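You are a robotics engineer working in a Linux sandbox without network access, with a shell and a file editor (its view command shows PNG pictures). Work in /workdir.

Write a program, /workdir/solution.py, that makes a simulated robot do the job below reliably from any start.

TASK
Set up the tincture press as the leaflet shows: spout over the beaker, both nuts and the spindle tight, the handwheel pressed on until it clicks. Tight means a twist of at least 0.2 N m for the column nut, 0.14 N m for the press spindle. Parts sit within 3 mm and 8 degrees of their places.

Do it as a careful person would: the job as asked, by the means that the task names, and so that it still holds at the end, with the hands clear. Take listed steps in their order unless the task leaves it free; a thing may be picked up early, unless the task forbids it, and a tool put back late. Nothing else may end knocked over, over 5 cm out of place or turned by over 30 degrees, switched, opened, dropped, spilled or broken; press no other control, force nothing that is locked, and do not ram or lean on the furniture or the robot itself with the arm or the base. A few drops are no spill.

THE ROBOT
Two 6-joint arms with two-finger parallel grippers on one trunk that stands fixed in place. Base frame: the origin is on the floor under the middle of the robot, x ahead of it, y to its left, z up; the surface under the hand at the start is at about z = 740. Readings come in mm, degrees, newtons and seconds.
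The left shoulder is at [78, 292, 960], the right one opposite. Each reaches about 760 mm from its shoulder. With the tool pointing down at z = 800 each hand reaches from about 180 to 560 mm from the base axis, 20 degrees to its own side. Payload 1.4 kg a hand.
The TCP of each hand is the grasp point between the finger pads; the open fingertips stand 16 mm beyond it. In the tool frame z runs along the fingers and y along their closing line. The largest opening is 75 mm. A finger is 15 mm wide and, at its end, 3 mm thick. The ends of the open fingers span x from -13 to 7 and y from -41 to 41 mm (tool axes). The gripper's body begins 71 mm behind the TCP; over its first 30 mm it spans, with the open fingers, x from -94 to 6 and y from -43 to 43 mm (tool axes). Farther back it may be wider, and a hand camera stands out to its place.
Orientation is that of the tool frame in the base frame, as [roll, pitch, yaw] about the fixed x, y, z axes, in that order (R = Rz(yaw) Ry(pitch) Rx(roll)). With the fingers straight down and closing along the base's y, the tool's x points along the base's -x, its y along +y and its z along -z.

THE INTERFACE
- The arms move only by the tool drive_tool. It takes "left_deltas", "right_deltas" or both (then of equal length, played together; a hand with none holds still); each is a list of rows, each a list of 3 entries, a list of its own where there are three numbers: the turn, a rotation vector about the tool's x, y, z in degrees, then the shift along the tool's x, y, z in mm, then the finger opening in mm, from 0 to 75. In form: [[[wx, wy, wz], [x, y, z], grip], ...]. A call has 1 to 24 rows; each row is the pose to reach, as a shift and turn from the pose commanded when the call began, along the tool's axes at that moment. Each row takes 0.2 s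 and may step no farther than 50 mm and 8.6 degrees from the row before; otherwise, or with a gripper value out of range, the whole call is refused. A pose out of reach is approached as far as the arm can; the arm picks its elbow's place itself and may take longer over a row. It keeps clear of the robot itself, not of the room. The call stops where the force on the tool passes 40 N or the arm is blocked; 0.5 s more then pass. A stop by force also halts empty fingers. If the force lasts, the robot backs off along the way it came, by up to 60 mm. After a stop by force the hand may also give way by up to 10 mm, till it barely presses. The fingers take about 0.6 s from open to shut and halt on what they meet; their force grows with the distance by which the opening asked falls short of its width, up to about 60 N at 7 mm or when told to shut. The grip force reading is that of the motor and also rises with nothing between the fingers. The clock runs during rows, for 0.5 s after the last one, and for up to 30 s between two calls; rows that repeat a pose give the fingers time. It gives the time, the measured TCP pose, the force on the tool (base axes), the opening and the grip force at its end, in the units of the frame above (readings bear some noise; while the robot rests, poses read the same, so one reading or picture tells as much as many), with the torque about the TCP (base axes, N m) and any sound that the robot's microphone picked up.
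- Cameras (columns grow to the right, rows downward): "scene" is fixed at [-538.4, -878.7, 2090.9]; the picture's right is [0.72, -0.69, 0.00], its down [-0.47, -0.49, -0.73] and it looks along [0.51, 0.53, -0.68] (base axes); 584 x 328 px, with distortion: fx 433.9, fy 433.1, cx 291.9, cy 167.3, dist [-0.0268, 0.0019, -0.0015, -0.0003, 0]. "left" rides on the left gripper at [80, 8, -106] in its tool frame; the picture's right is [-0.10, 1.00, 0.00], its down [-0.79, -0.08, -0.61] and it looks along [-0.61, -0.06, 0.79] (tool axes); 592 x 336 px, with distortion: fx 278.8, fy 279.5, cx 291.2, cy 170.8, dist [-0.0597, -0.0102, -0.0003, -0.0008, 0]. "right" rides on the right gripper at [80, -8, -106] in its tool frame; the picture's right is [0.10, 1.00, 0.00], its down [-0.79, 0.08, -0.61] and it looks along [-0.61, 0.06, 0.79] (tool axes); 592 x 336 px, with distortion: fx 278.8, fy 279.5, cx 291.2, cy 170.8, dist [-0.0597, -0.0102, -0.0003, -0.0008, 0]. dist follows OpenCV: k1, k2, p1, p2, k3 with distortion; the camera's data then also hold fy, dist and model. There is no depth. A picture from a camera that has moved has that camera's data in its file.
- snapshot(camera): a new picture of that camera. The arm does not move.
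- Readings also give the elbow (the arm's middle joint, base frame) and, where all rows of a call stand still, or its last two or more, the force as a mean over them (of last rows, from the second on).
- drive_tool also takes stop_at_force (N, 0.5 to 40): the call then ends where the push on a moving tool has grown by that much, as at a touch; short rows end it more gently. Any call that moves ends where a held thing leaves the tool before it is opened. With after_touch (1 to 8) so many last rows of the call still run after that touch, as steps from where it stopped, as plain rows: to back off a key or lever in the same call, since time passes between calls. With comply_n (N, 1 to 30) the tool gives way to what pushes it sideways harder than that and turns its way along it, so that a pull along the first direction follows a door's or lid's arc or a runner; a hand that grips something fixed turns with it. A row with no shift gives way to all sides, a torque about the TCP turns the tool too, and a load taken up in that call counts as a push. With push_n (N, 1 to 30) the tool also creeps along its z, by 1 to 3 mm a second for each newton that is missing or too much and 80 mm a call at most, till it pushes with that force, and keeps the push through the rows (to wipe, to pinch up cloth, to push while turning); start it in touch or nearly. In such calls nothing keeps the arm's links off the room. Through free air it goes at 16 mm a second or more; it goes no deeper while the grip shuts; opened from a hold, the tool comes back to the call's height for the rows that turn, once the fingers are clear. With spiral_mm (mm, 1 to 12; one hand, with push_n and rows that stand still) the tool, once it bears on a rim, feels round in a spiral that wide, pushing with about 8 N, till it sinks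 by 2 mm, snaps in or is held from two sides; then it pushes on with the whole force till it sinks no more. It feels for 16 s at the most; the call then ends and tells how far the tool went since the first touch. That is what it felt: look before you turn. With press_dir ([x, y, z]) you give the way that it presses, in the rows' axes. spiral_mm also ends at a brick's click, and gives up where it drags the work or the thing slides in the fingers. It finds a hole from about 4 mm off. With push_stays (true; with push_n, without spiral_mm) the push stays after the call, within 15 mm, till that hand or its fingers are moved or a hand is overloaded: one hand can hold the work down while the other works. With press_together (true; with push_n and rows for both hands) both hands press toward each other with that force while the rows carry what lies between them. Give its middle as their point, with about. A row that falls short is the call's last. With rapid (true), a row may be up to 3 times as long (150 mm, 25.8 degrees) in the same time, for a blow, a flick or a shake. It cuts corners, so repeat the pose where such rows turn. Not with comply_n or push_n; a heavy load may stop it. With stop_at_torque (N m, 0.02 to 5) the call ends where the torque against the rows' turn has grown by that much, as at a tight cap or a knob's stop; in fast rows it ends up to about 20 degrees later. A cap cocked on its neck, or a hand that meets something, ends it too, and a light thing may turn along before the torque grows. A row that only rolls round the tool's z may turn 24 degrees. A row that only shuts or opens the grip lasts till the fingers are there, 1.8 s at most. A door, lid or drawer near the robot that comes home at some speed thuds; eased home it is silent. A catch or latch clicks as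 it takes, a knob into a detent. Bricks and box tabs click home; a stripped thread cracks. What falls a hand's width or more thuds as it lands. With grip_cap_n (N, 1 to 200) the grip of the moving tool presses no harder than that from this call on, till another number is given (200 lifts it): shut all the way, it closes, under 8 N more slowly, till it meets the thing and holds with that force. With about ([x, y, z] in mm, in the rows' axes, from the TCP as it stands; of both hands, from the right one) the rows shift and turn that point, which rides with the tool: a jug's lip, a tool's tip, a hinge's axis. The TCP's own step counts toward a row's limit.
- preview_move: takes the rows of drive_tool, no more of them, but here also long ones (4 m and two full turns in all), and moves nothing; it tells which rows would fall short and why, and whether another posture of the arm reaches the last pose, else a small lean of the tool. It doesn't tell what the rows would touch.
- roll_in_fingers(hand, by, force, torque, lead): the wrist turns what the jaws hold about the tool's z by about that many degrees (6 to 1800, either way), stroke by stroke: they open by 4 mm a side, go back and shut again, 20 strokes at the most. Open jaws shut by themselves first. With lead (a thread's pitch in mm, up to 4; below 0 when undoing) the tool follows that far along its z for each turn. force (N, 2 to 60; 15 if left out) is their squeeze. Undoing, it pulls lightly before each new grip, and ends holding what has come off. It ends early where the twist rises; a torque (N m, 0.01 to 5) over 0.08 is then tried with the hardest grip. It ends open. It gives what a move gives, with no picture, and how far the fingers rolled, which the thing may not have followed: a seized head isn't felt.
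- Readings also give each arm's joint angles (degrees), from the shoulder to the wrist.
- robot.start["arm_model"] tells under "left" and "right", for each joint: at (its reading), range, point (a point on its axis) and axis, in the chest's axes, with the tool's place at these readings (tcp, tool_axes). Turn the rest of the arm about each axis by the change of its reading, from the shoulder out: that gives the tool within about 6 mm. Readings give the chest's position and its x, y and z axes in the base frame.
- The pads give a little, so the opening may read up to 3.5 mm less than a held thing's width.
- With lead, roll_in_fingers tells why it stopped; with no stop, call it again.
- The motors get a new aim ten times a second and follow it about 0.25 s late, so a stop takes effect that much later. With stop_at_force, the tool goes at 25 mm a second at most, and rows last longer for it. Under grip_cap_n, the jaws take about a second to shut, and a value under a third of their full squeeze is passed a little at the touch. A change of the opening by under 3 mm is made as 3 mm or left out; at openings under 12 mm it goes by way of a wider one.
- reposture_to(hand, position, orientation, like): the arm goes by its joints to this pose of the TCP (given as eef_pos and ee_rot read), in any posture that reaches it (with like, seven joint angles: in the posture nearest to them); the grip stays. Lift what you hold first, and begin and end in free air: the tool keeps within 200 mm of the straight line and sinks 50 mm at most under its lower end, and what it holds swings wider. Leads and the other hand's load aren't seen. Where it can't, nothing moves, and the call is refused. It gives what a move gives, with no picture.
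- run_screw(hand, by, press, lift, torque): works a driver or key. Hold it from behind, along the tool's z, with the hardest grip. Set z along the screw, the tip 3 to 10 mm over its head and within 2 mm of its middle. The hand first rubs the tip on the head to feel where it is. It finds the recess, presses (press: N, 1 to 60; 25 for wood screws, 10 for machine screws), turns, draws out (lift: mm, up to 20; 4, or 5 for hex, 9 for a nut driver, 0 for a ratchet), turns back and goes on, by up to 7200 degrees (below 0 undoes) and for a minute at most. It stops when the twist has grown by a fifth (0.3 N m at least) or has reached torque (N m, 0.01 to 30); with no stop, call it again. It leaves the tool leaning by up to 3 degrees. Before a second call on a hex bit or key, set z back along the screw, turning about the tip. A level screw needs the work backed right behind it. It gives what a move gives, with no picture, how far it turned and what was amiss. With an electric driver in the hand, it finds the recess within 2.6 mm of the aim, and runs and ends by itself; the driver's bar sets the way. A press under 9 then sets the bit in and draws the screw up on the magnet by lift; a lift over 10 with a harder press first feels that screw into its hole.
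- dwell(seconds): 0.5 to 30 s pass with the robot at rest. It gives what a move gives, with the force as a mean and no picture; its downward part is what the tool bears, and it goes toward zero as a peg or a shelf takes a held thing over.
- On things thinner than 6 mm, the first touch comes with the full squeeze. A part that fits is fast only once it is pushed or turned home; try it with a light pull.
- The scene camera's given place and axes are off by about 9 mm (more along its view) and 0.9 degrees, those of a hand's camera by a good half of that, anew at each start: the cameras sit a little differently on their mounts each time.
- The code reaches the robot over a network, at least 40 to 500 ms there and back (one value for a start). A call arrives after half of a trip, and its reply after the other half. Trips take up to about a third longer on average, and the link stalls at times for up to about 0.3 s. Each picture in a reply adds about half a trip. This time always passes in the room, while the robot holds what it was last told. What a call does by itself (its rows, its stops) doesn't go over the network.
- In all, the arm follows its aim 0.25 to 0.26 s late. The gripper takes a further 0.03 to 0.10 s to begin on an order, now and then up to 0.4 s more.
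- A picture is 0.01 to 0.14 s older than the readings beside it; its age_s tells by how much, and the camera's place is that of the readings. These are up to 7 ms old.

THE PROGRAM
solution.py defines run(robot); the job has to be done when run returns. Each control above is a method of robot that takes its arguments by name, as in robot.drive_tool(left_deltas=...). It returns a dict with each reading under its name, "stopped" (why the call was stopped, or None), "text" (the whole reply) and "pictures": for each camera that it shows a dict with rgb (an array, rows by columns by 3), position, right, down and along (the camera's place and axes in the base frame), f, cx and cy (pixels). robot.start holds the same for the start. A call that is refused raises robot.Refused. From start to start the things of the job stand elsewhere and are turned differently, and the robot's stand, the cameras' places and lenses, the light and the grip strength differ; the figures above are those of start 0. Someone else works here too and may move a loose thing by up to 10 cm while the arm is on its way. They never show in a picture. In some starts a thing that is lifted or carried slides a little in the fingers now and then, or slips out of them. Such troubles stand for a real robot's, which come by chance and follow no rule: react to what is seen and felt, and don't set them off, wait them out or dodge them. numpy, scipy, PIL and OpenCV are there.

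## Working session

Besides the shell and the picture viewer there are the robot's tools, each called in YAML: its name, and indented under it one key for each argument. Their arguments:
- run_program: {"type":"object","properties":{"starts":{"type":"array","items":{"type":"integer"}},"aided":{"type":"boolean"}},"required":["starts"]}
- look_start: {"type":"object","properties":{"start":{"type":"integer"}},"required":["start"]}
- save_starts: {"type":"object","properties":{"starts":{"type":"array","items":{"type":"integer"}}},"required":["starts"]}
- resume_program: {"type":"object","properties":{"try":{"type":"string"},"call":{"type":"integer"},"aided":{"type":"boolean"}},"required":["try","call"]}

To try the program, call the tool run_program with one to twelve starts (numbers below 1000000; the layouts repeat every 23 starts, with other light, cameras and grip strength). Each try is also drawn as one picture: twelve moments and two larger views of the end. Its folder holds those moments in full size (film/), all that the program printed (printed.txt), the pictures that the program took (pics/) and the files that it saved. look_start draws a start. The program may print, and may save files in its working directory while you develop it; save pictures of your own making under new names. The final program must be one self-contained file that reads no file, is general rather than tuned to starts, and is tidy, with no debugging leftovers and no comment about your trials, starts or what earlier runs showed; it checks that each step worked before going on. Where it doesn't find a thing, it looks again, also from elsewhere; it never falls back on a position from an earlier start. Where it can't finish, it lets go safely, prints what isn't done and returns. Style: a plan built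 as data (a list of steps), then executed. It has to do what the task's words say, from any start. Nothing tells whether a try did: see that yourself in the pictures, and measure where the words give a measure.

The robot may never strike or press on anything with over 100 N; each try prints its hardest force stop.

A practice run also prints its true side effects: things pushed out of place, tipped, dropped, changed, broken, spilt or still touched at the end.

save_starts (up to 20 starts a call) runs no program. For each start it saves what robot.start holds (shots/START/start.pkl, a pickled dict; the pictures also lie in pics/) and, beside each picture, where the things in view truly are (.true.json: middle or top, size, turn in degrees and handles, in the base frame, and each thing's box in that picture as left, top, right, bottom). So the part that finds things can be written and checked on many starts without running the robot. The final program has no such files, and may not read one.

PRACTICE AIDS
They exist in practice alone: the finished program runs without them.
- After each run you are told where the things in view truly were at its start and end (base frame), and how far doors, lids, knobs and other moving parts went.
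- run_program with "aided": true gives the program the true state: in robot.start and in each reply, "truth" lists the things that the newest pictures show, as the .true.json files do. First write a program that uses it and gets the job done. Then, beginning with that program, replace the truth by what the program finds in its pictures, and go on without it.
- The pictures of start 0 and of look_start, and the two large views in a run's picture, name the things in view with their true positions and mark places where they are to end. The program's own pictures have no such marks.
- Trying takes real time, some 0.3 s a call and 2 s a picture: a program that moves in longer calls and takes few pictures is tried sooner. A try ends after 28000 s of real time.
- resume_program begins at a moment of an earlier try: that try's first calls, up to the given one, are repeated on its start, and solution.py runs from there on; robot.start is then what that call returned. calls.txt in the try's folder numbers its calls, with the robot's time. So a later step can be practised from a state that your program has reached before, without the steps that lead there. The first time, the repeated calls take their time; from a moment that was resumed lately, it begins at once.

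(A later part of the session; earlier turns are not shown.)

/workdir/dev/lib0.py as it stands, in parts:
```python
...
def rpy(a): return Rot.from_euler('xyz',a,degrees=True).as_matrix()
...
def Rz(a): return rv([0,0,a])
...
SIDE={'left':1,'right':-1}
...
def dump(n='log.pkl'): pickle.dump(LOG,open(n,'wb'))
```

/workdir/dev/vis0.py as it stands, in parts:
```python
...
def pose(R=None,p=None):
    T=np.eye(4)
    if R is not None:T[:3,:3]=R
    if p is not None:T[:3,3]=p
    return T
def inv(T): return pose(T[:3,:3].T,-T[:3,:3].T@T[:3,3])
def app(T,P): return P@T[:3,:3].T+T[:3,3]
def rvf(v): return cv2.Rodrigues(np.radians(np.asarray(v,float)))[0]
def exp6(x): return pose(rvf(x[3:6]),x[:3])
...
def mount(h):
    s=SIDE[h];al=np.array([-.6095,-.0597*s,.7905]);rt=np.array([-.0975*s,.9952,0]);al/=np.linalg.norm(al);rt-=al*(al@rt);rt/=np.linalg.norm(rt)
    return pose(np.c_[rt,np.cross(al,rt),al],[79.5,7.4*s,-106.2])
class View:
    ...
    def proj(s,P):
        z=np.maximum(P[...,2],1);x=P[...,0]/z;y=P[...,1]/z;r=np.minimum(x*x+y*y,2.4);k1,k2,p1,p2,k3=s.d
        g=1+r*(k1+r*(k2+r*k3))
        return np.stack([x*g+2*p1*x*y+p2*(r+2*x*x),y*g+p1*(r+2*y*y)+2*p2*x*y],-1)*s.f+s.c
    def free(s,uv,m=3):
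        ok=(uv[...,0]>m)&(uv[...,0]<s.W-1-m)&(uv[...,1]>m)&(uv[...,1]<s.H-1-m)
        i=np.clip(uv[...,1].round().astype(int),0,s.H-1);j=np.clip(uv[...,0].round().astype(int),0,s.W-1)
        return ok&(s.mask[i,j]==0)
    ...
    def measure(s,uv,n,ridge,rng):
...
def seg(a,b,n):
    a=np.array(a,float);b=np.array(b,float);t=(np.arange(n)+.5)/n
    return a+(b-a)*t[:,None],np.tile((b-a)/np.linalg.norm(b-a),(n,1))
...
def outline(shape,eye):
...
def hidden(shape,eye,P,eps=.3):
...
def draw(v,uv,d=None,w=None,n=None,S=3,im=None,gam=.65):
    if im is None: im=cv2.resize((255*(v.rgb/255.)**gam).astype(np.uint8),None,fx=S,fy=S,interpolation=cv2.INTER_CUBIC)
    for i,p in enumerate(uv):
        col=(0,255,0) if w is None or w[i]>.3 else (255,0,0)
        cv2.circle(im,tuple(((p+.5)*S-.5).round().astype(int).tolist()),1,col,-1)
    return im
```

```bash
cd /workdir; cat >> dev/vis0.py <<'E'
FING=np.array([[-8.36,-0.12,13.25,-43.27,-1.68,-27.13],[7.11,-2.64,12.95,6.61,-7.1,-9.8],[7.1,-8.47,-15.53,6.92,-22.85,-49.58],[3.0,-24.25,-62.44,-10.0,-24.28,-62.4],[-7.64,0.12,12.42,-36.09,1.47,-20.13],[7.04,3.04,13.08,6.91,6.75,-7.13],[7.08,7.59,-12.45,6.64,20.31,-41.87],[5.44,24.47,-50.0,4.77,25.06,-63.89]])
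def geo(v,T,P,D):
    uv=v.proj(app(T,P));t=v.proj(app(T,P+D*.1))-uv;t/=np.linalg.norm(t,axis=1)[:,None]+1e-9;return uv,t[:,::-1]*[1,-1]
def finger_edges(h,g):
    o=[seg(l[:3]+[0,np.sign(l[4])*g/2,0],l[3:]+[0,np.sign(l[4])*g/2,0],14) for l in FING];m=[1,SIDE[h],1]
    return np.vstack([a for a,b in o])*m,np.vstack([b for a,b in o])*m
def camT(h,c):
    T=mount(h).copy();T[:3,3]+=c[:3];T[:3,:3]=rvf(c[3:])@T[:3,:3];return T
def set_mask(v,h,g,M):
    Ti=inv(M);v.mask[:]=0;m=[1,SIDE[h],1]
    for s in(1,-1):
        for pts in([[7,0,16],[-7,0,16],[7,3,16],[7,7,-10],[-29,0,-10]],[[7,7,-10],[7,0,-10],[-29,0,-10],[7,24,-47],[6,25,-66],[-60,0,-47],[-30,25,-66],[-60,0,-66]]):
            P=(np.array(pts,float)*[1,s,1]+[0,s*g/2,0])*m
            cv2.fillConvexPoly(v.mask,cv2.convexHull(v.proj(app(Ti,P)).round().astype(np.int32)),1)
    for x0,x1,y0,y1,z0,z1 in((-10,7,g/2-38,g/2+20,-75,-60.5),(-60,6,-43,43,-100,-71)):
        P=np.array([[x,y,z] for x in(x0,x1) for y in(y0,y1) for z in(z0,z1)])*m
        cv2.fillConvexPoly(v.mask,cv2.convexHull(v.proj(app(Ti,P)).round().astype(np.int32)),1)
    v.mask=cv2.dilate(v.mask,np.ones((7,7),np.uint8))
E
cat > dev/shapes0.py <<'E'
G0=dict(bh=18,py=15,pr=41,ph=58,wr=40,wz=61,cx=73,cr=8,ch=175,sr=4,by=-50,br=22,bwz=20,fr=11,fh=21,
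 pis_h=12,pis_r=10,bas_r=28.3,pan_r=37.2,blk_r=7.5,bar_h=18,bush_r=13,bar_x=73,bar_hr=4.5,rest_r=7.5,plate_r=4,beak_z=34,pan_y=12,nut_r=4,spw=8,spz=15)
O=(0,0)
def shapes(g):
    g=type('G',(),g)
    base=[('box',(-100,-78,0),(100,78,g.bh),(40,32,4),'b'),('cyl',g.pr,g.bh,g.ph,(0,g.py),'bs',40),('wire',g.wr,g.wz,(0,g.py),60),('wire',g.br,g.bwz,(0,g.by),40)]
    for s in(1,-1):
        c=(s*g.cx,g.py)
        base+=[('cyl',g.cr,g.fh+5,g.ch,c,'s',100),('cyl',g.cr,g.fh+5,g.ch,c,'t',12),('cyl',g.sr,g.ch,205,c,'st',16),('cyl',g.fr,g.bh,g.fh,c,'t',16)]
    return {'press base':base,
     'press piston':[('cyl',26.5,0,g.pis_h,O,'tbs',48),('cyl',g.pis_r,g.pis_h,29.5,O,'ts',24)],
     'press basket':[('tube',29,0,70,O,'sb',48),('wire',g.bas_r,70,O,48)],
     'drain plate':[('cyl',26.3,0,10,O,'tb',48),('ring',g.plate_r,10,O,12)],
     'herb bundle':[('cyl',23.5,2,46,O,'tsb',48)],
     'drip pan':[('tube',38,0,22,(0,g.pan_y),'sb',60),('wire',g.pan_r,22,(0,g.pan_y),60),('line',(g.spw,g.pan_y-40,g.spz),(g.spw,-50,g.spz),6),('line',(-g.spw,g.pan_y-40,g.spz),(-g.spw,-50,g.spz),6)],
     'pressure block':[('cyl',22,0,24,O,'tbs',48),('ring',g.blk_r,24,O,16)],
     'column nut':[('cyl',14,0,14,O,'tbs',32),('ring',g.nut_r,14,O,10)],
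     'handwheel':[('cyl',29,0,18,O,'tbs',48)],
     'small beaker':[('cyl',20,0,40,O,'tbs',40),('wire',20,g.beak_z,O,40)],
     'screw rest':[('box',(-32,-32,0),(32,32,34),(14,14,6),'b'),('ring',g.rest_r,34,O,16)],
     'crossbar':[('box',(-88,-15,0),(88,15,g.bar_h),(36,7,4),'b'),('cyl',g.bush_r,g.bar_h,22,O,'t',28),('ring',g.bar_hr,g.bar_h,(g.bar_x,0),12),('ring',g.bar_hr,g.bar_h,(-g.bar_x,0),12)]}
E
cat > tmp/t.py <<'E'
import sys;sys.path.insert(0,'dev')
from vis0 import *;from shapes0 import *
from PIL import Image
L=pickle.load(open('runs/007_start1/log.pkl','rb'))
S=shapes(G0);C={'left':np.array([1.59,5.58,-5.81,.11,-.03,.06]),'right':np.array([-2.7,-.98,.21,.36,-.08,.39])}
ims=[]
for i in (0,6,12,18,19,26,39,41):
    l=L[i];h=l['hand'];v=View(l['pic']);r=l['read'];M=camT(h,C[h]);T=pose(rpy(r[h+'_ee_rot']),r[h+'_eef_pos'])@M;set_mask(v,h,75,M)
    im=None
    for t in L[0]['truth']:
        if t['name'] not in S:continue
        To=pose(Rz(t['yaw']),[*t['centre'][:2],740]);A=inv(T)@To;eye=inv(A)[:3,3];P,D,k,_=outline(S[t['name']],eye)
        uv=v.proj(app(A,P));ok=~hidden(S[t['name']],eye,P)&v.free(uv);im=draw(v,uv[ok],S=1.5,im=im)
    cs,_=cv2.findContours(cv2.resize(v.mask,None,fx=1.5,fy=1.5),0,1);cv2.drawContours(im,cs,-1,(255,0,255),1)
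    ims.append(im[::-1,::-1])
Image.fromarray(np.vstack([np.hstack(ims[i:i+2]) for i in(0,2,4,6)])).save('tmp/a.png')
E
python3 tmp/t.py
```

```text
(no output)
```

View /workdir/tmp/a.png

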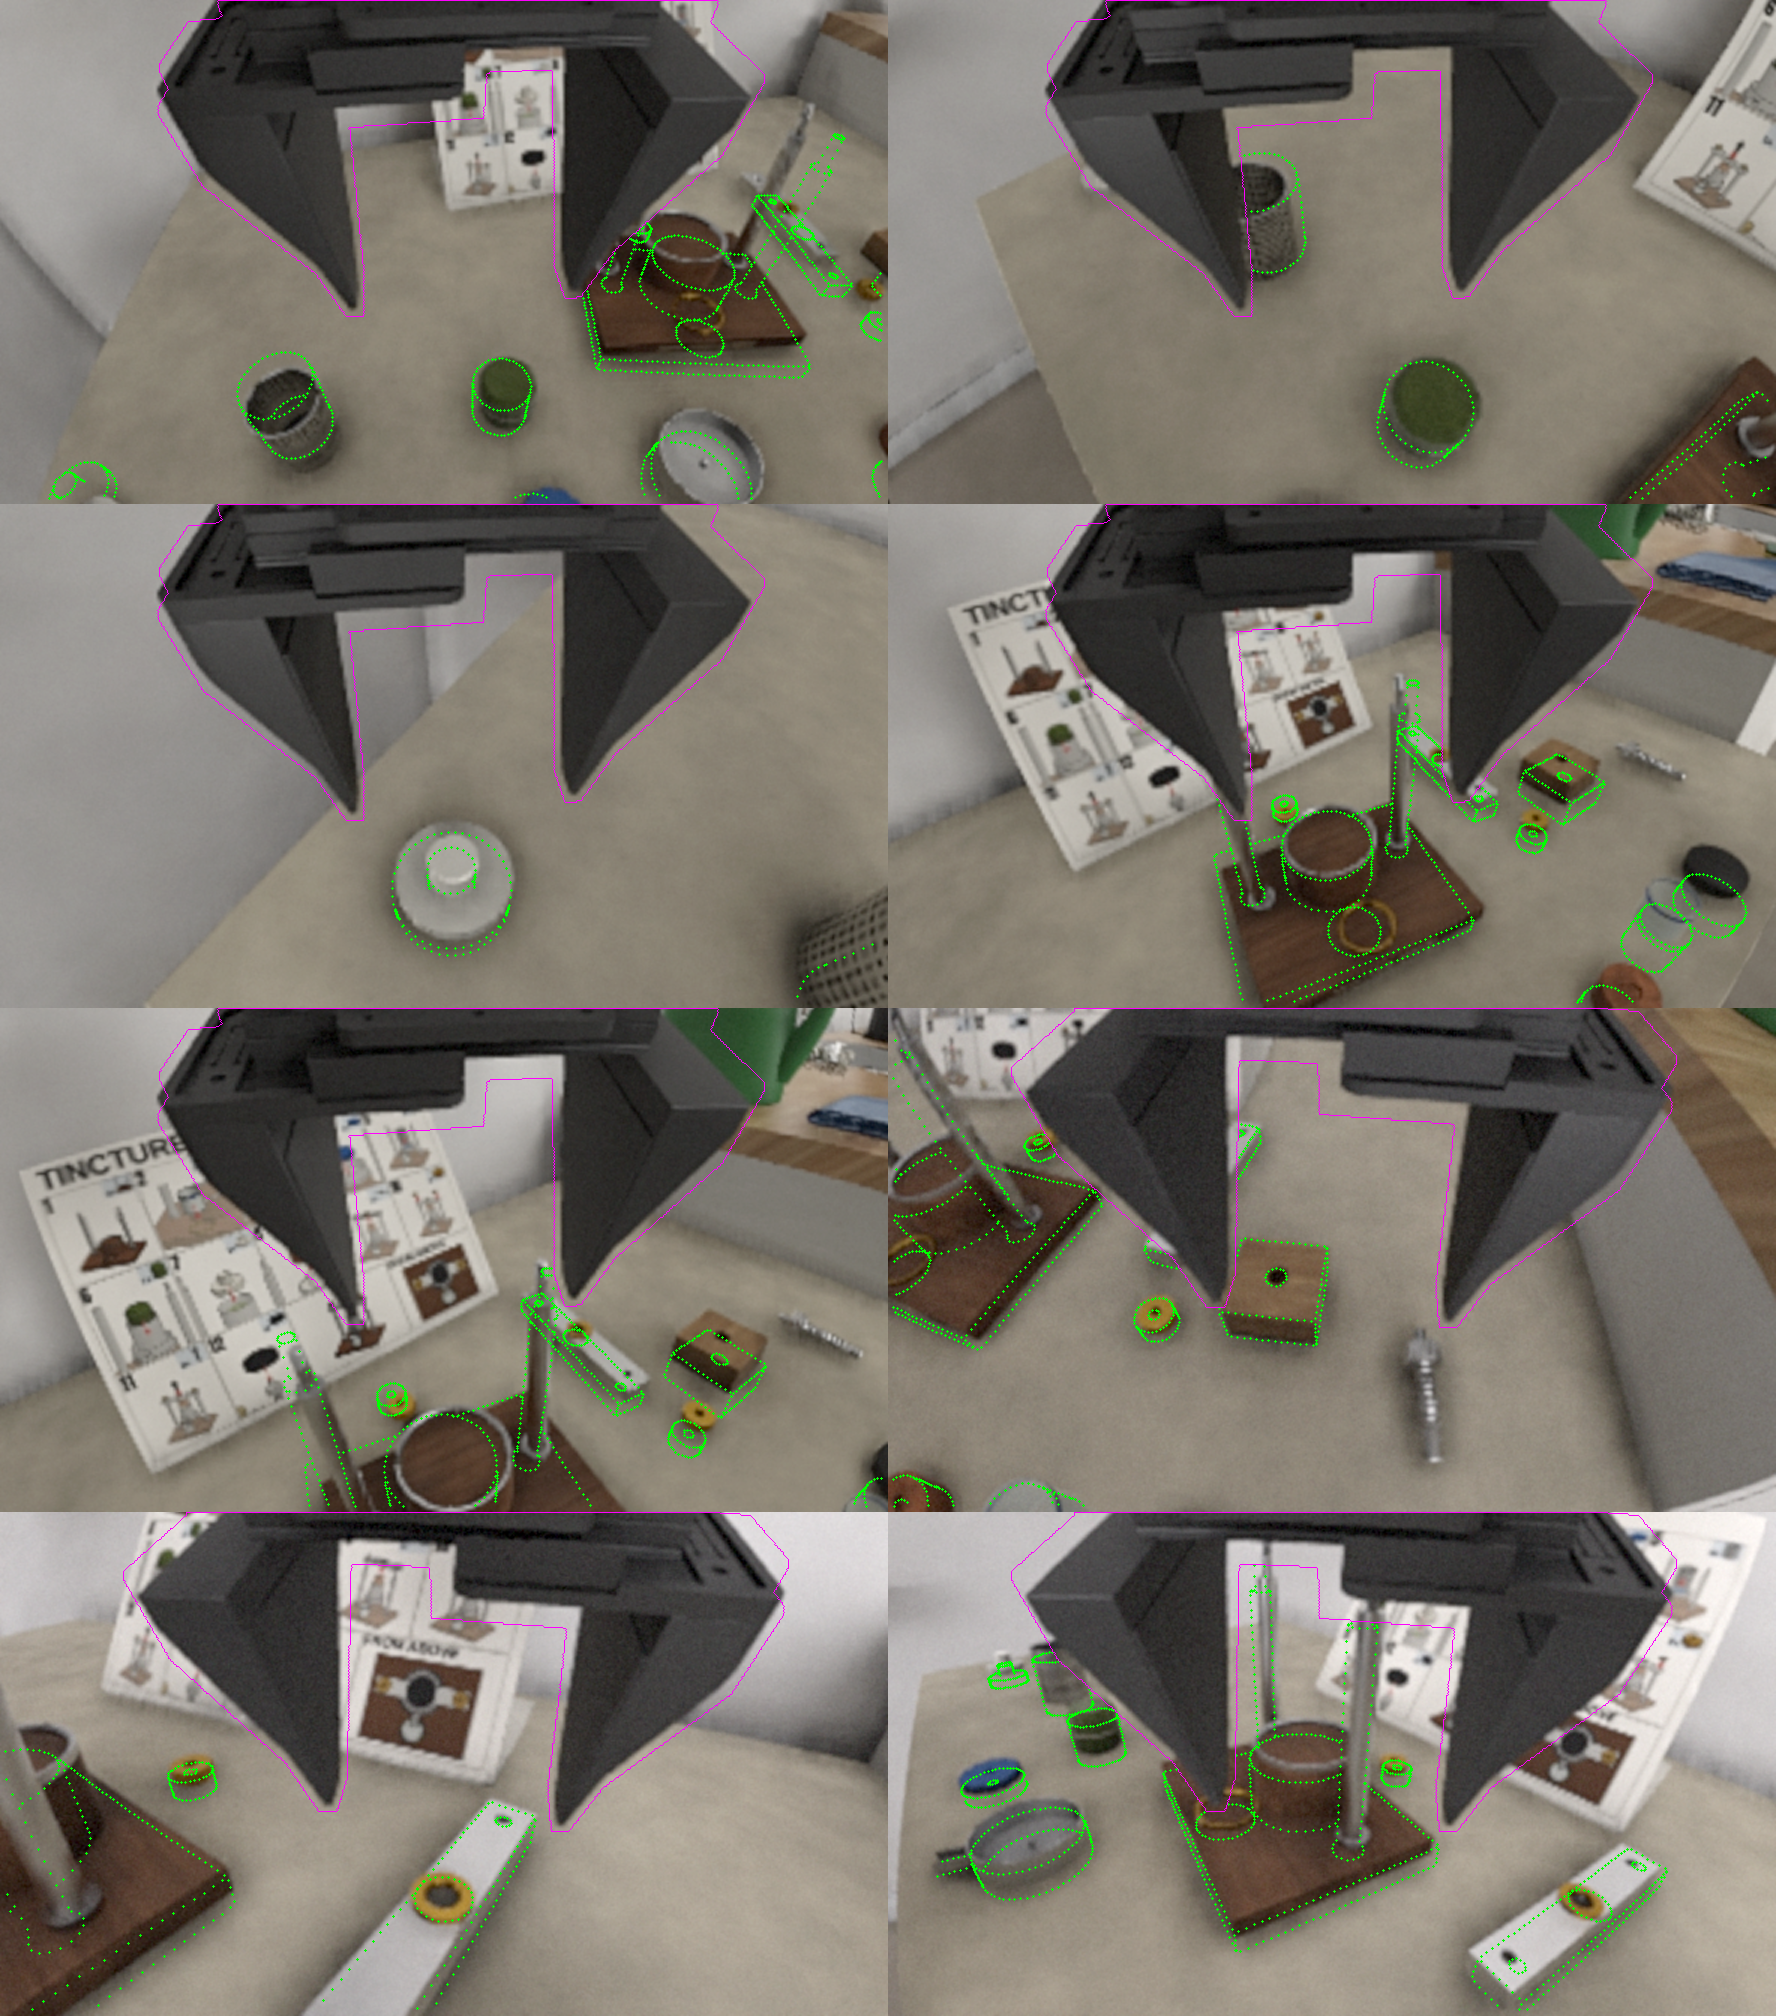

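```bash
cd /workdir; sed -i 's/(-10,7,g\/2-38,g\/2+20,-75,-60.5),(-60,6,-43,43,-100,-71)/(-10,7,g\/2-33,g\/2+20,-76,-65),(-60,6,-43,43,-100,-75)/' dev/vis0.py; cat >> dev/vis0.py <<'E'
def response(v,sig):
    if not hasattr(v,'_r'):v._r={}
    if sig not in v._r:
        im=cv2.GaussianBlur(v.im,(0,0),.8);gx=cv2.Sobel(im,-1,1,0)/8;gy=cv2.Sobel(im,-1,0,1)/8;lv=cv2.GaussianBlur(im.mean(2),(0,0),3)
        o=[]
        for a in np.arange(8)*np.pi/8:
            g=np.linalg.norm(gx*np.cos(a)+gy*np.sin(a),axis=2)/(2+.04*lv);o.append(g*g/(1+g*g))
        o=np.array(o,np.float32);o=o-np.roll(o,4,0)*.7;o[:,v.mask>0]=0
        v._r[sig]=np.array([cv2.GaussianBlur(x,(0,0),sig) for x in o]) if sig else o
        v._r[sig][:,[0,-1]]=0;v._r[sig][:,:,[0,-1]]=0
    return v._r[sig]
def lookup(v,uv,n,sig):
    b=np.round(np.arctan2(n[...,1],n[...,0])/np.pi*8).astype(int)%8
    return response(v,sig)[b,np.clip(uv[...,1]+.5,0,v.H-1).astype(int),np.clip(uv[...,0]+.5,0,v.W-1).astype(int)]
E
cat > dev/ba.py <<'E'
import sys;sys.path.insert(0,'dev')
from vis0 import *;from shapes0 import *
from PIL import Image
from scipy.optimize import least_squares
from scipy.sparse import lil_matrix
L=pickle.load(open('runs/007_start1/log.pkl','rb'))
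C={'left':np.array([1.59,5.58,-5.81,.11,-.03,.06]),'right':np.array([-2.7,-.98,.21,.36,-.08,.39])}
G=dict(G0,py=12,ph=64,wz=67,by=-52,cx=72);S=shapes(G)
OB=[t for t in L[0]['truth'] if t['name'] in S]
O0=np.array([[*t['centre'][:2],t['yaw']] for t in OB],float);OX=O0.copy()
V=[]
for l in L:
    h=l['hand'];v=View(l['pic']);r=l['read'];v.M=camT(h,C[h]);v.E=pose(rpy(r[h+'_ee_rot']),r[h+'_eef_pos']);set_mask(v,h,75,v.M);v.h=h;V.append(v)
X=np.zeros((len(V),6))
def world(v,x,S,OX,vis=True):
    T=v.E@exp6(x)@v.M;eye=T[:3,3];Ps=[];Ds=[];Ks=[];Ts=[pose(rvf([0,0,o[2]]),[o[0],o[1],740]) for o in OX]
    for t,To in zip(OB,Ts):
        P,D,k,_=outline(S[t['name']],app(inv(To),eye));Ps.append(app(To,P));Ds.append(D@To[:3,:3].T);Ks.append(k)
    P=np.vstack(Ps)
    if not vis:return P
    ok=np.ones(len(P),bool)
    for t,To in zip(OB,Ts): ok&=~hidden(S[t['name']],app(inv(To),eye),app(inv(To),P))
    ok&=app(inv(T),P)[:,2]>30
    return P,np.vstack(Ds),np.concatenate(Ks),ok,inv(T)
def coarse(v):
    P,D,k,ok,Ti=world(v,np.zeros(6),S,OX);uv,n=geo(v,Ti,P,D);ok&=v.free(uv,-15);P=app(inv(v.E),P[ok]);n=n[ok];P=P[::2];n=n[::2];best=(-1,)
    g=np.stack(np.meshgrid(np.arange(-9,9.1,1.5),np.arange(-9,9.1,1.5),np.arange(-12,12.1,3)),-1).reshape(-1,3)
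    for rz in np.arange(-7,7.1,1):
        Q=P@rvf([0,0,rz]);s=lookup(v,v.proj(app(inv(v.M),Q[None]-g[:,None])),n[None],2).sum(1)
        if s.max()>best[0]:best=(s.max(),np.r_[rvf([0,0,rz])@g[s.argmax()],0,0,rz])
    return best[1]
for i,v in enumerate(V): X[i]=coarse(v);v._r={}
print(X.round(1).tolist())
keys=list(G);g0=np.array([G[k] for k in keys],float);g=g0.copy()
def jac(f,x,e=1e-3):
    r=f(x);return r,np.array([(f(x+e*d)-r)/e for d in np.eye(len(x))]).T
for it,rng in enumerate((7,7,5,5,4,4,3,3,3,2,2,2)):
    S=shapes(dict(zip(keys,g)));ng=len(g)+OX.size;N=ng+X.size;H=np.zeros((N,N));b=np.zeros(N);tot=[];free=it>=2
    Sg=[shapes(dict(zip(keys,g+.01*d))) for d in np.eye(len(g))]
    for i,v in enumerate(V):
        P,D,k,ok,Ti=world(v,X[i],S,OX);uv,n=geo(v,Ti,P,D);ok&=v.free(uv);d,w=v.measure(uv[ok],n[ok],k[ok],rng);n=n[ok]
        v.show=(uv[ok],w*(np.abs(d)<1))
        f=lambda P,Ti=Ti:(v.proj(app(Ti,P[ok]))*n).sum(1);r0=f(P)
        J=[jac(lambda x:f(P,inv(v.E@exp6(x)@v.M)),X[i])[1]];idx=list(range(ng+6*i,ng+6*i+6))
        if free:
            J.append(np.array([(f(world(v,X[i],s,OX,False))-r0)/.01 for s in Sg]).T);idx+=list(range(len(g)))
            own=np.concatenate([np.full(len(outline(S[t['name']],np.array([500.,0,500]))[0]),j) for j,t in enumerate(OB)])[ok]
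            Jo=np.zeros((ok.sum(),OX.size))
            for a in range(3):
                o=OX.copy();o[:,a]+=.01;Jo[np.arange(ok.sum()),own*3+a]=(f(world(v,X[i],S,o,False))-r0)/.01
            J.append(Jo);idx+=list(range(len(g),ng))
        J=np.hstack(J);W=w/(1+(d/(rng*.25))**2)/.7**2;H[np.ix_(idx,idx)]+=J.T@(J*W[:,None]);b[idx]+=J.T@(W*d);tot.append(np.abs(d[w>.5]))
    sig=np.r_[np.full(len(g),3.),np.full(OX.size,.3),np.tile([5,5,5,1.5,1.5,4],len(V))];cur=np.r_[g-g0,(OX-O0).ravel(),X.ravel()]
    dx=np.linalg.solve(H+np.diag(sig**-2.),b-cur/sig**2);g+=dx[:len(g)];OX+=dx[len(g):ng].reshape(-1,3);X+=dx[ng:].reshape(-1,6)
    print(rng,np.median(np.concatenate(tot)).round(3))
sd=np.sqrt(np.diag(np.linalg.inv(H+np.diag(sig**-2.))))[ng:].reshape(-1,6)
print({k:round(float(x),2) for k,x in zip(keys,g)});print((OX-O0).round(1).tolist())
for i,v in enumerate(V): print(i,v.h[0],X[i],sd[i],np.array(L[i]['read'][v.h+'_joint angles'])[[0,1,3,4,5,6]],len(tot[i]),np.median(tot[i]).round(2))
pickle.dump((X,sd,dict(zip(keys,g)),OX,OB),open('tmp/ba.pkl','wb'))
ims=[draw(V[i],V[i].show[0],w=V[i].show[1],S=3)[::-1,::-1] for i in(18,41)]
Image.fromarray(np.vstack(ims)).save('tmp/a.png')
E
time python3 dev/ba.py
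```

```text
[[-2.3, 8.8, 6.0, 0.0, 0.0, 5.0], [2.3, 7.7, -3.0, 0.0, 0.0, 5.0], [-0.6, 9.0, 9.0, 0.0, 0.0, 4.0], [1.4, 1.6, 9.0, 0.0, 0.0, 4.0], [-0.5, 6.0, -9.0, 0.0, 0.0, 5.0], [-3.6, 5.7, 3.0, 0.0, 0.0, 6.0], [2.6, 4.7, -9.0, 0.0, 0.0, 5.0], [-0.2, 3.0, 6.0, 0.0, 0.0, 4.0], [-3.9, 8.6, 0.0, 0.0, 0.0, 6.0], [1.0, 6.1, 0.0, 0.0, 0.0, 5.0], [1.5, 0.1, 9.0, 0.0, 0.0, 4.0], [-2.0, 5.8, -9.0, 0.0, 0.0, 5.0], [4.5, 1.5, 3.0, 0.0, 0.0, 0.0], [2.7, 3.3, -3.0, 0.0, 0.0, 5.0], [-4.6, 1.1, 6.0, 0.0, 0.0, 5.0], [-3.0, -0.3, 9.0, 0.0, 0.0, 5.0], [-3.6, 7.2, 3.0, 0.0, 0.0, 5.0], [-2.0, 5.8, 12.0, 0.0, 0.0, 5.0], [-2.1, 8.9, 12.0, 0.0, 0.0, 4.0], [-3.6, 8.8, 12.0, 0.0, 0.0, 4.0], [4.2, 4.8, 12.0, 0.0, 0.0, 4.0], [1.4, -3.0, 0.0, 0.0, 0.0, -1.0], [0.0, 1.5, 0.0, 0.0, 0.0, -1.0], [4.5, -4.5, 3.0, 0.0, 0.0, 0.0], [-0.0, -1.5, 6.0, 0.0, 0.0, -1.0], [4.5, 1.5, 0.0, 0.0, 0.0, 0.0], [-1.5, 0.0, 3.0, 0.0, 0.0, -1.0], [-1.5, -1.5, 3.0, 0.0, 0.0, -1.0], [3.0, 0.0, 0.0, 0.0, 0.0, 0.0], [-3.0, -1.4, 0.0, 0.0, 0.0, -1.0], [1.5, -0.0, 3.0, 0.0, 0.0, -1.0], [1.5, 1.5, 0.0, 0.0, 0.0, 0.0], [0.0, -1.5, 3.0, 0.0, 0.0, 0.0], [1.5, 1.5, 0.0, 0.0, 0.0, 0.0], [-1.5, 0.0, 3.0, 0.0, 0.0, -1.0], [-0.0, -1.5, 0.0, 0.0, 0.0, -1.0], [-1.5, -1.5, 0.0, 0.0, 0.0, -1.0], [-0.1, -4.5, 0.0, 0.0, 0.0, -1.0], [2.9, -3.1, -3.0, 0.0, 0.0, -1.0], [1.5, -0.0, 3.0, 0.0, 0.0, -1.0], [6.0, -0.1, -3.0, 0.0, 0.0, -1.0], [4.4, -6.1, 3.0, 0.0, 0.0, -1.0], [6.0, -3.0, 6.0, 0.0, 0.0, 0.0]]
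7 1.325
7 1.056
5 0.835
5 0.703
4 0.618
4 0.587
3 0.539
3 0.524
3 0.515
2 0.459
2 0.455
2 0.446
{'bh': 17.61, 'py': 17.05, 'pr': 40.6, 'ph': 64.0, 'wr': 38.89, 'wz': 65.96, 'cx': 71.84, 'cr': 7.18, 'ch': 178.79, 'sr': 2.81, 'by': -47.01, 'br': 22.75, 'bwz': 19.01, 'fr': 9.45, 'fh': 23.95, 'pis_h': 11.86, 'pis_r': 10.75, 'bas_r': 28.55, 'pan_r': 37.28, 'blk_r': 7.79, 'bar_h': 17.47, 'bush_r': 13.62, 'bar_x': 71.9, 'bar_hr': 4.03, 'rest_r': 7.03, 'plate_r': 3.97, 'beak_z': 35.94, 'pan_y': 11.44, 'nut_r': 3.74, 'spw': 6.31, 'spz': 13.7}
[[1.2, 0.4, 0.6], [-0.5, -0.4, -0.0], [0.1, 0.7, -0.5], [-0.7, 1.2, 0.0], [-0.2, 1.2, 0.0], [-0.0, 0.9, 0.0], [-0.4, 0.6, 0.0], [-0.4, -0.2, 0.0], [-0.0, -1.1, -0.4], [0.6, -1.3, 0.0], [0.4, -0.2, 0.0], [-0.3, -0.7, 0.0], [0.2, -1.4, 0.1]]
0 l [ 2.5  2.8 -0.8 -1.7 -0.8  4.6] [0.3 0.2 0.3 0.  0.1 0. ] [ 0.   3.9 95.3 70.3 90.3  0.5] 740 0.47
1 l [ 3.4 10.6 -1.5  0.5 -0.2  4.7] [0.9 0.4 0.4 0.1 0.2 0. ] [-27.4  12.1  86.   71.7  90.   -1.8] 314 0.6
2 l [-1.2  4.9 -1.  -1.7 -0.1  4.6] [0.3 0.3 0.3 0.1 0.1 0. ] [25.1 13.1 85.  67.6 89.5  0.6] 876 0.45
3 l [-0.5  5.1 -1.6 -0.9  0.9  4.4] [0.4 0.3 0.4 0.1 0.1 0. ] [  4.9  13.5  84.7  67.2  90.9 -34.9] 705 0.43
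4 l [ 0.1  8.5 -9.4  0.2 -0.6  4.8] [0.4 0.5 0.2 0.1 0.1 0. ] [-4.3 14.1 84.6 67.2 89.3 35. ] 281 0.5
5 l [ 1.2  1.5 -1.  -1.8 -0.9  4.5] [0.2 0.2 0.2 0.  0.1 0. ] [-0.4 25.5 89.8 63.9 89.6  0.5] 512 0.59
6 l [-0.7  3.2 -7.5 -1.   0.5  5.1] [0.6 0.6 0.4 0.2 0.2 0. ] [-5.9 23.6 95.4 62.  89.7 53.1] 154 0.43
7 l [-0.8  4.6 -3.  -0.7  1.7  4.3] [0.3 0.4 0.5 0.1 0.1 0.1] [  5.9  23.2  96.   61.9  89.6 -53.4] 367 0.38
8 l [ 0.5  2.8  2.2 -1.8 -2.   5. ] [0.3 0.2 0.2 0.  0.1 0. ] [  0.1  20.9 103.9  70.4  90.5  -0.6] 446 0.54
9 l [ 1.9  2.9 -0.8 -1.3 -0.2  4.8] [0.2 0.2 0.2 0.  0.1 0. ] [  0.1  -2.5 128.   25.4  89.7  -0.4] 592 0.64
10 l [ 1.1  2.2  0.8 -0.8  1.1  4.4] [0.2 0.2 0.4 0.1 0.1 0. ] [ -2.    6.9 115.1  45.   74.9 -50. ] 728 0.51
11 l [-6.1  4.1 -9.6 -1.1  1.4  5.3] [0.8 0.5 0.4 0.2 0.3 0.1] [  1.8   6.6 115.1  45.3 105.   49.7] 202 0.44
12 l [ 2.9  1.5  1.1 -0.8  1.9 -0.8] [0.5 0.4 0.5 0.3 0.4 0.1] [-44.2  57.6  54.6  66.8  90.5   0.7] 128 0.38
13 l [ 3.9  3.2 -3.7 -0.4 -1.2  4.5] [0.3 0.2 0.2 0.1 0.2 0. ] [-19.9  42.7  72.6  63.8  90.    0.5] 178 0.55
14 l [-1.7  2.1  1.5 -0.9  0.4  4.8] [0.2 0.2 0.2 0.  0.1 0. ] [ 10.   25.  117.6  36.7  89.7  -0.1] 386 0.45
15 l [-2.5 -0.1  4.5 -0.8 -0.1  4.8] [0.2 0.2 0.2 0.1 0.1 0. ] [ 6.1 39.  83.8 56.4 89.8 -0.1] 330 0.55
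16 l [-2.7  4.4  0.1 -1.7  0.2  4.8] [0.1 0.1 0.2 0.  0.1 0. ] [ 32.   32.4 102.   44.8  89.6  -0.9] 467 0.4
17 l [ 0.7  3.9  1.3 -1.7  0.1  4.6] [0.2 0.2 0.3 0.  0.  0. ] [ 22.8  12.2 110.8  33.7  85.2 -10.8] 731 0.54
18 l [-1.5  3.3 -1.3 -2.2 -0.4  4.5] [0.4 0.3 0.3 0.1 0.1 0. ] [30.3 22.3 72.  70.1 90.9  4.7] 804 0.46
19 l [-0.5  3.2 -0.2 -2.1 -0.8  4.7] [0.3 0.3 0.3 0.1 0.1 0. ] [30.4 40.8 43.1 75.3 91.5  4.9] 592 0.42
20 l [ 4.1  0.8  2.6 -1.8 -0.2  4.5] [0.3 0.2 0.4 0.1 0.1 0. ] [ 15.   -2.5 131.    4.4  75.3 -12.6] 592 0.54
21 r [-2.2 -1.  -3.3  0.5  0.8 -0.5] [0.5 0.4 0.5 0.1 0.1 0. ] [-0.1  3.6 95.3 70.6 89.9 -0.3] 623 0.49
22 r [-0.2  1.8 -1.3  0.3  0.6 -0.5] [0.9 0.6 1.3 0.2 0.1 0.1] [-27.1  12.2  85.8  71.8  90.1  -2. ] 297 0.26
23 r [ 0.2 -1.5 -3.1  0.9  0.8 -0.2] [0.4 0.3 0.3 0.  0.1 0. ] [25.  12.6 85.5 67.4 89.5  0.4] 878 0.45
24 r [-0.4 -0.5 -1.1  0.8  0.4 -0.6] [0.8 0.6 1.2 0.2 0.2 0.1] [-4.4 12.7 85.8 66.7 89.3 34.8] 204 0.3
25 r [ 0.6 -0.8 -2.2 -0.1  0.8 -0.3] [0.3 0.2 0.3 0.  0.1 0. ] [  4.4  14.4  84.2  67.4  90.6 -34.9] 1039 0.48
26 r [-0.8  1.7 -3.8  1.2  0.7 -0.5] [0.3 0.3 0.4 0.1 0.1 0. ] [ 0.5 25.5 89.7 63.8 90.5 -0.4] 436 0.5
27 r [-0.1  0.5 -1.6  1.3 -0.3 -0.6] [0.6 0.3 0.7 0.1 0.2 0.1] [-5.7 23.8 95.2 62.4 90.5 53.4] 231 0.18
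28 r [ 0.6 -0.8 -5.4  0.1  1.6 -0.1] [0.3 0.4 0.3 0.1 0.1 0.1] [  5.5  23.5  95.6  62.1  90.4 -53.4] 421 0.41
29 r [-1.9 -0.4 -4.6  1.   0.6 -0.5] [0.3 0.2 0.3 0.1 0.1 0.1] [  0.3  20.8 104.   70.2  90.6  -0.8] 407 0.5
30 r [ 0.   0.2 -0.5  0.6  0.7 -0.8] [0.3 0.3 0.5 0.1 0.1 0. ] [  0.1  -2.7 128.3  25.5  90.4  -0.5] 448 0.44
31 r [-1.4 -0.3 -2.8 -0.2  1.1 -0.3] [0.2 0.2 0.3 0.  0.  0. ] [ -2.    6.5 115.4  44.9  75.  -49.9] 702 0.47
32 r [-1.7 -1.1 -1.4  1.   0.  -0.5] [0.5 0.3 0.7 0.1 0.2 0.1] [  1.7   6.8 115.2  44.8 104.8  49.8] 239 0.21
33 r [-0.6  0.4 -1.7  0.6  0.6 -0.4] [0.4 0.3 0.6 0.1 0.1 0.1] [-8.5 41.7 84.1 53.2 90.6  0.7] 226 0.32
34 r [-0.9 -0.3 -0.4  0.6  0.4 -0.6] [0.2 0.2 0.3 0.1 0.1 0. ] [ 6.6 55.8 56.3 66.9 90.1  0.2] 349 0.32
35 r [-0.3 -0.7 -1.   1.   0.7 -0.5] [0.2 0.1 0.1 0.  0.1 0. ] [18.5 54.1 64.5 60.6 90.  -0.3] 384 0.36
36 r [-0.2 -1.2 -3.7  0.9  0.9 -0.5] [0.2 0.2 0.2 0.  0.  0. ] [ 13.1  21.7 121.2  36.7  90.1  -0.6] 427 0.4
37 r [-0.2 -2.  -2.6  0.8  1.  -0.6] [0.1 0.2 0.2 0.  0.1 0. ] [ 28.8  26.3 107.6  45.4  89.9  -0.8] 521 0.43
38 r [ 0.3 -2.1 -2.   1.   1.6 -0.5] [0.2 0.2 0.3 0.1 0.1 0. ] [43.4 35.3 96.8 47.  89.8 -0.8] 323 0.44
39 r [ 0.9 -1.3  1.1  0.3  0.7 -0.7] [0.3 0.2 0.3 0.1 0.1 0. ] [14.6 52.2 62.4 40.8 90.4 -0.9] 260 0.3
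40 r [ 1.5 -0.4  2.   0.4  0.7 -0.6] [0.2 0.2 0.3 0.1 0.1 0. ] [11.6 49.6 59.9 52.1 87.7 -7.8] 342 0.3
41 r [ 2.  -4.2  0.3  0.5  1.3 -0.3] [0.2 0.2 0.2 0.  0.1 0. ] [ 26.8  23.2  97.2  37.2  83.  -16.2] 774 0.48
42 r [-0.8 -4.  -2.6  0.4  1.5 -0.3] [0.4 0.3 0.2 0.  0.1 0. ] [ 30.9  23.6  75.   60.6  84.9 -13.6] 798 0.51
real	1m13.580s
user	1m54.408s
sys	0m2.036s
```

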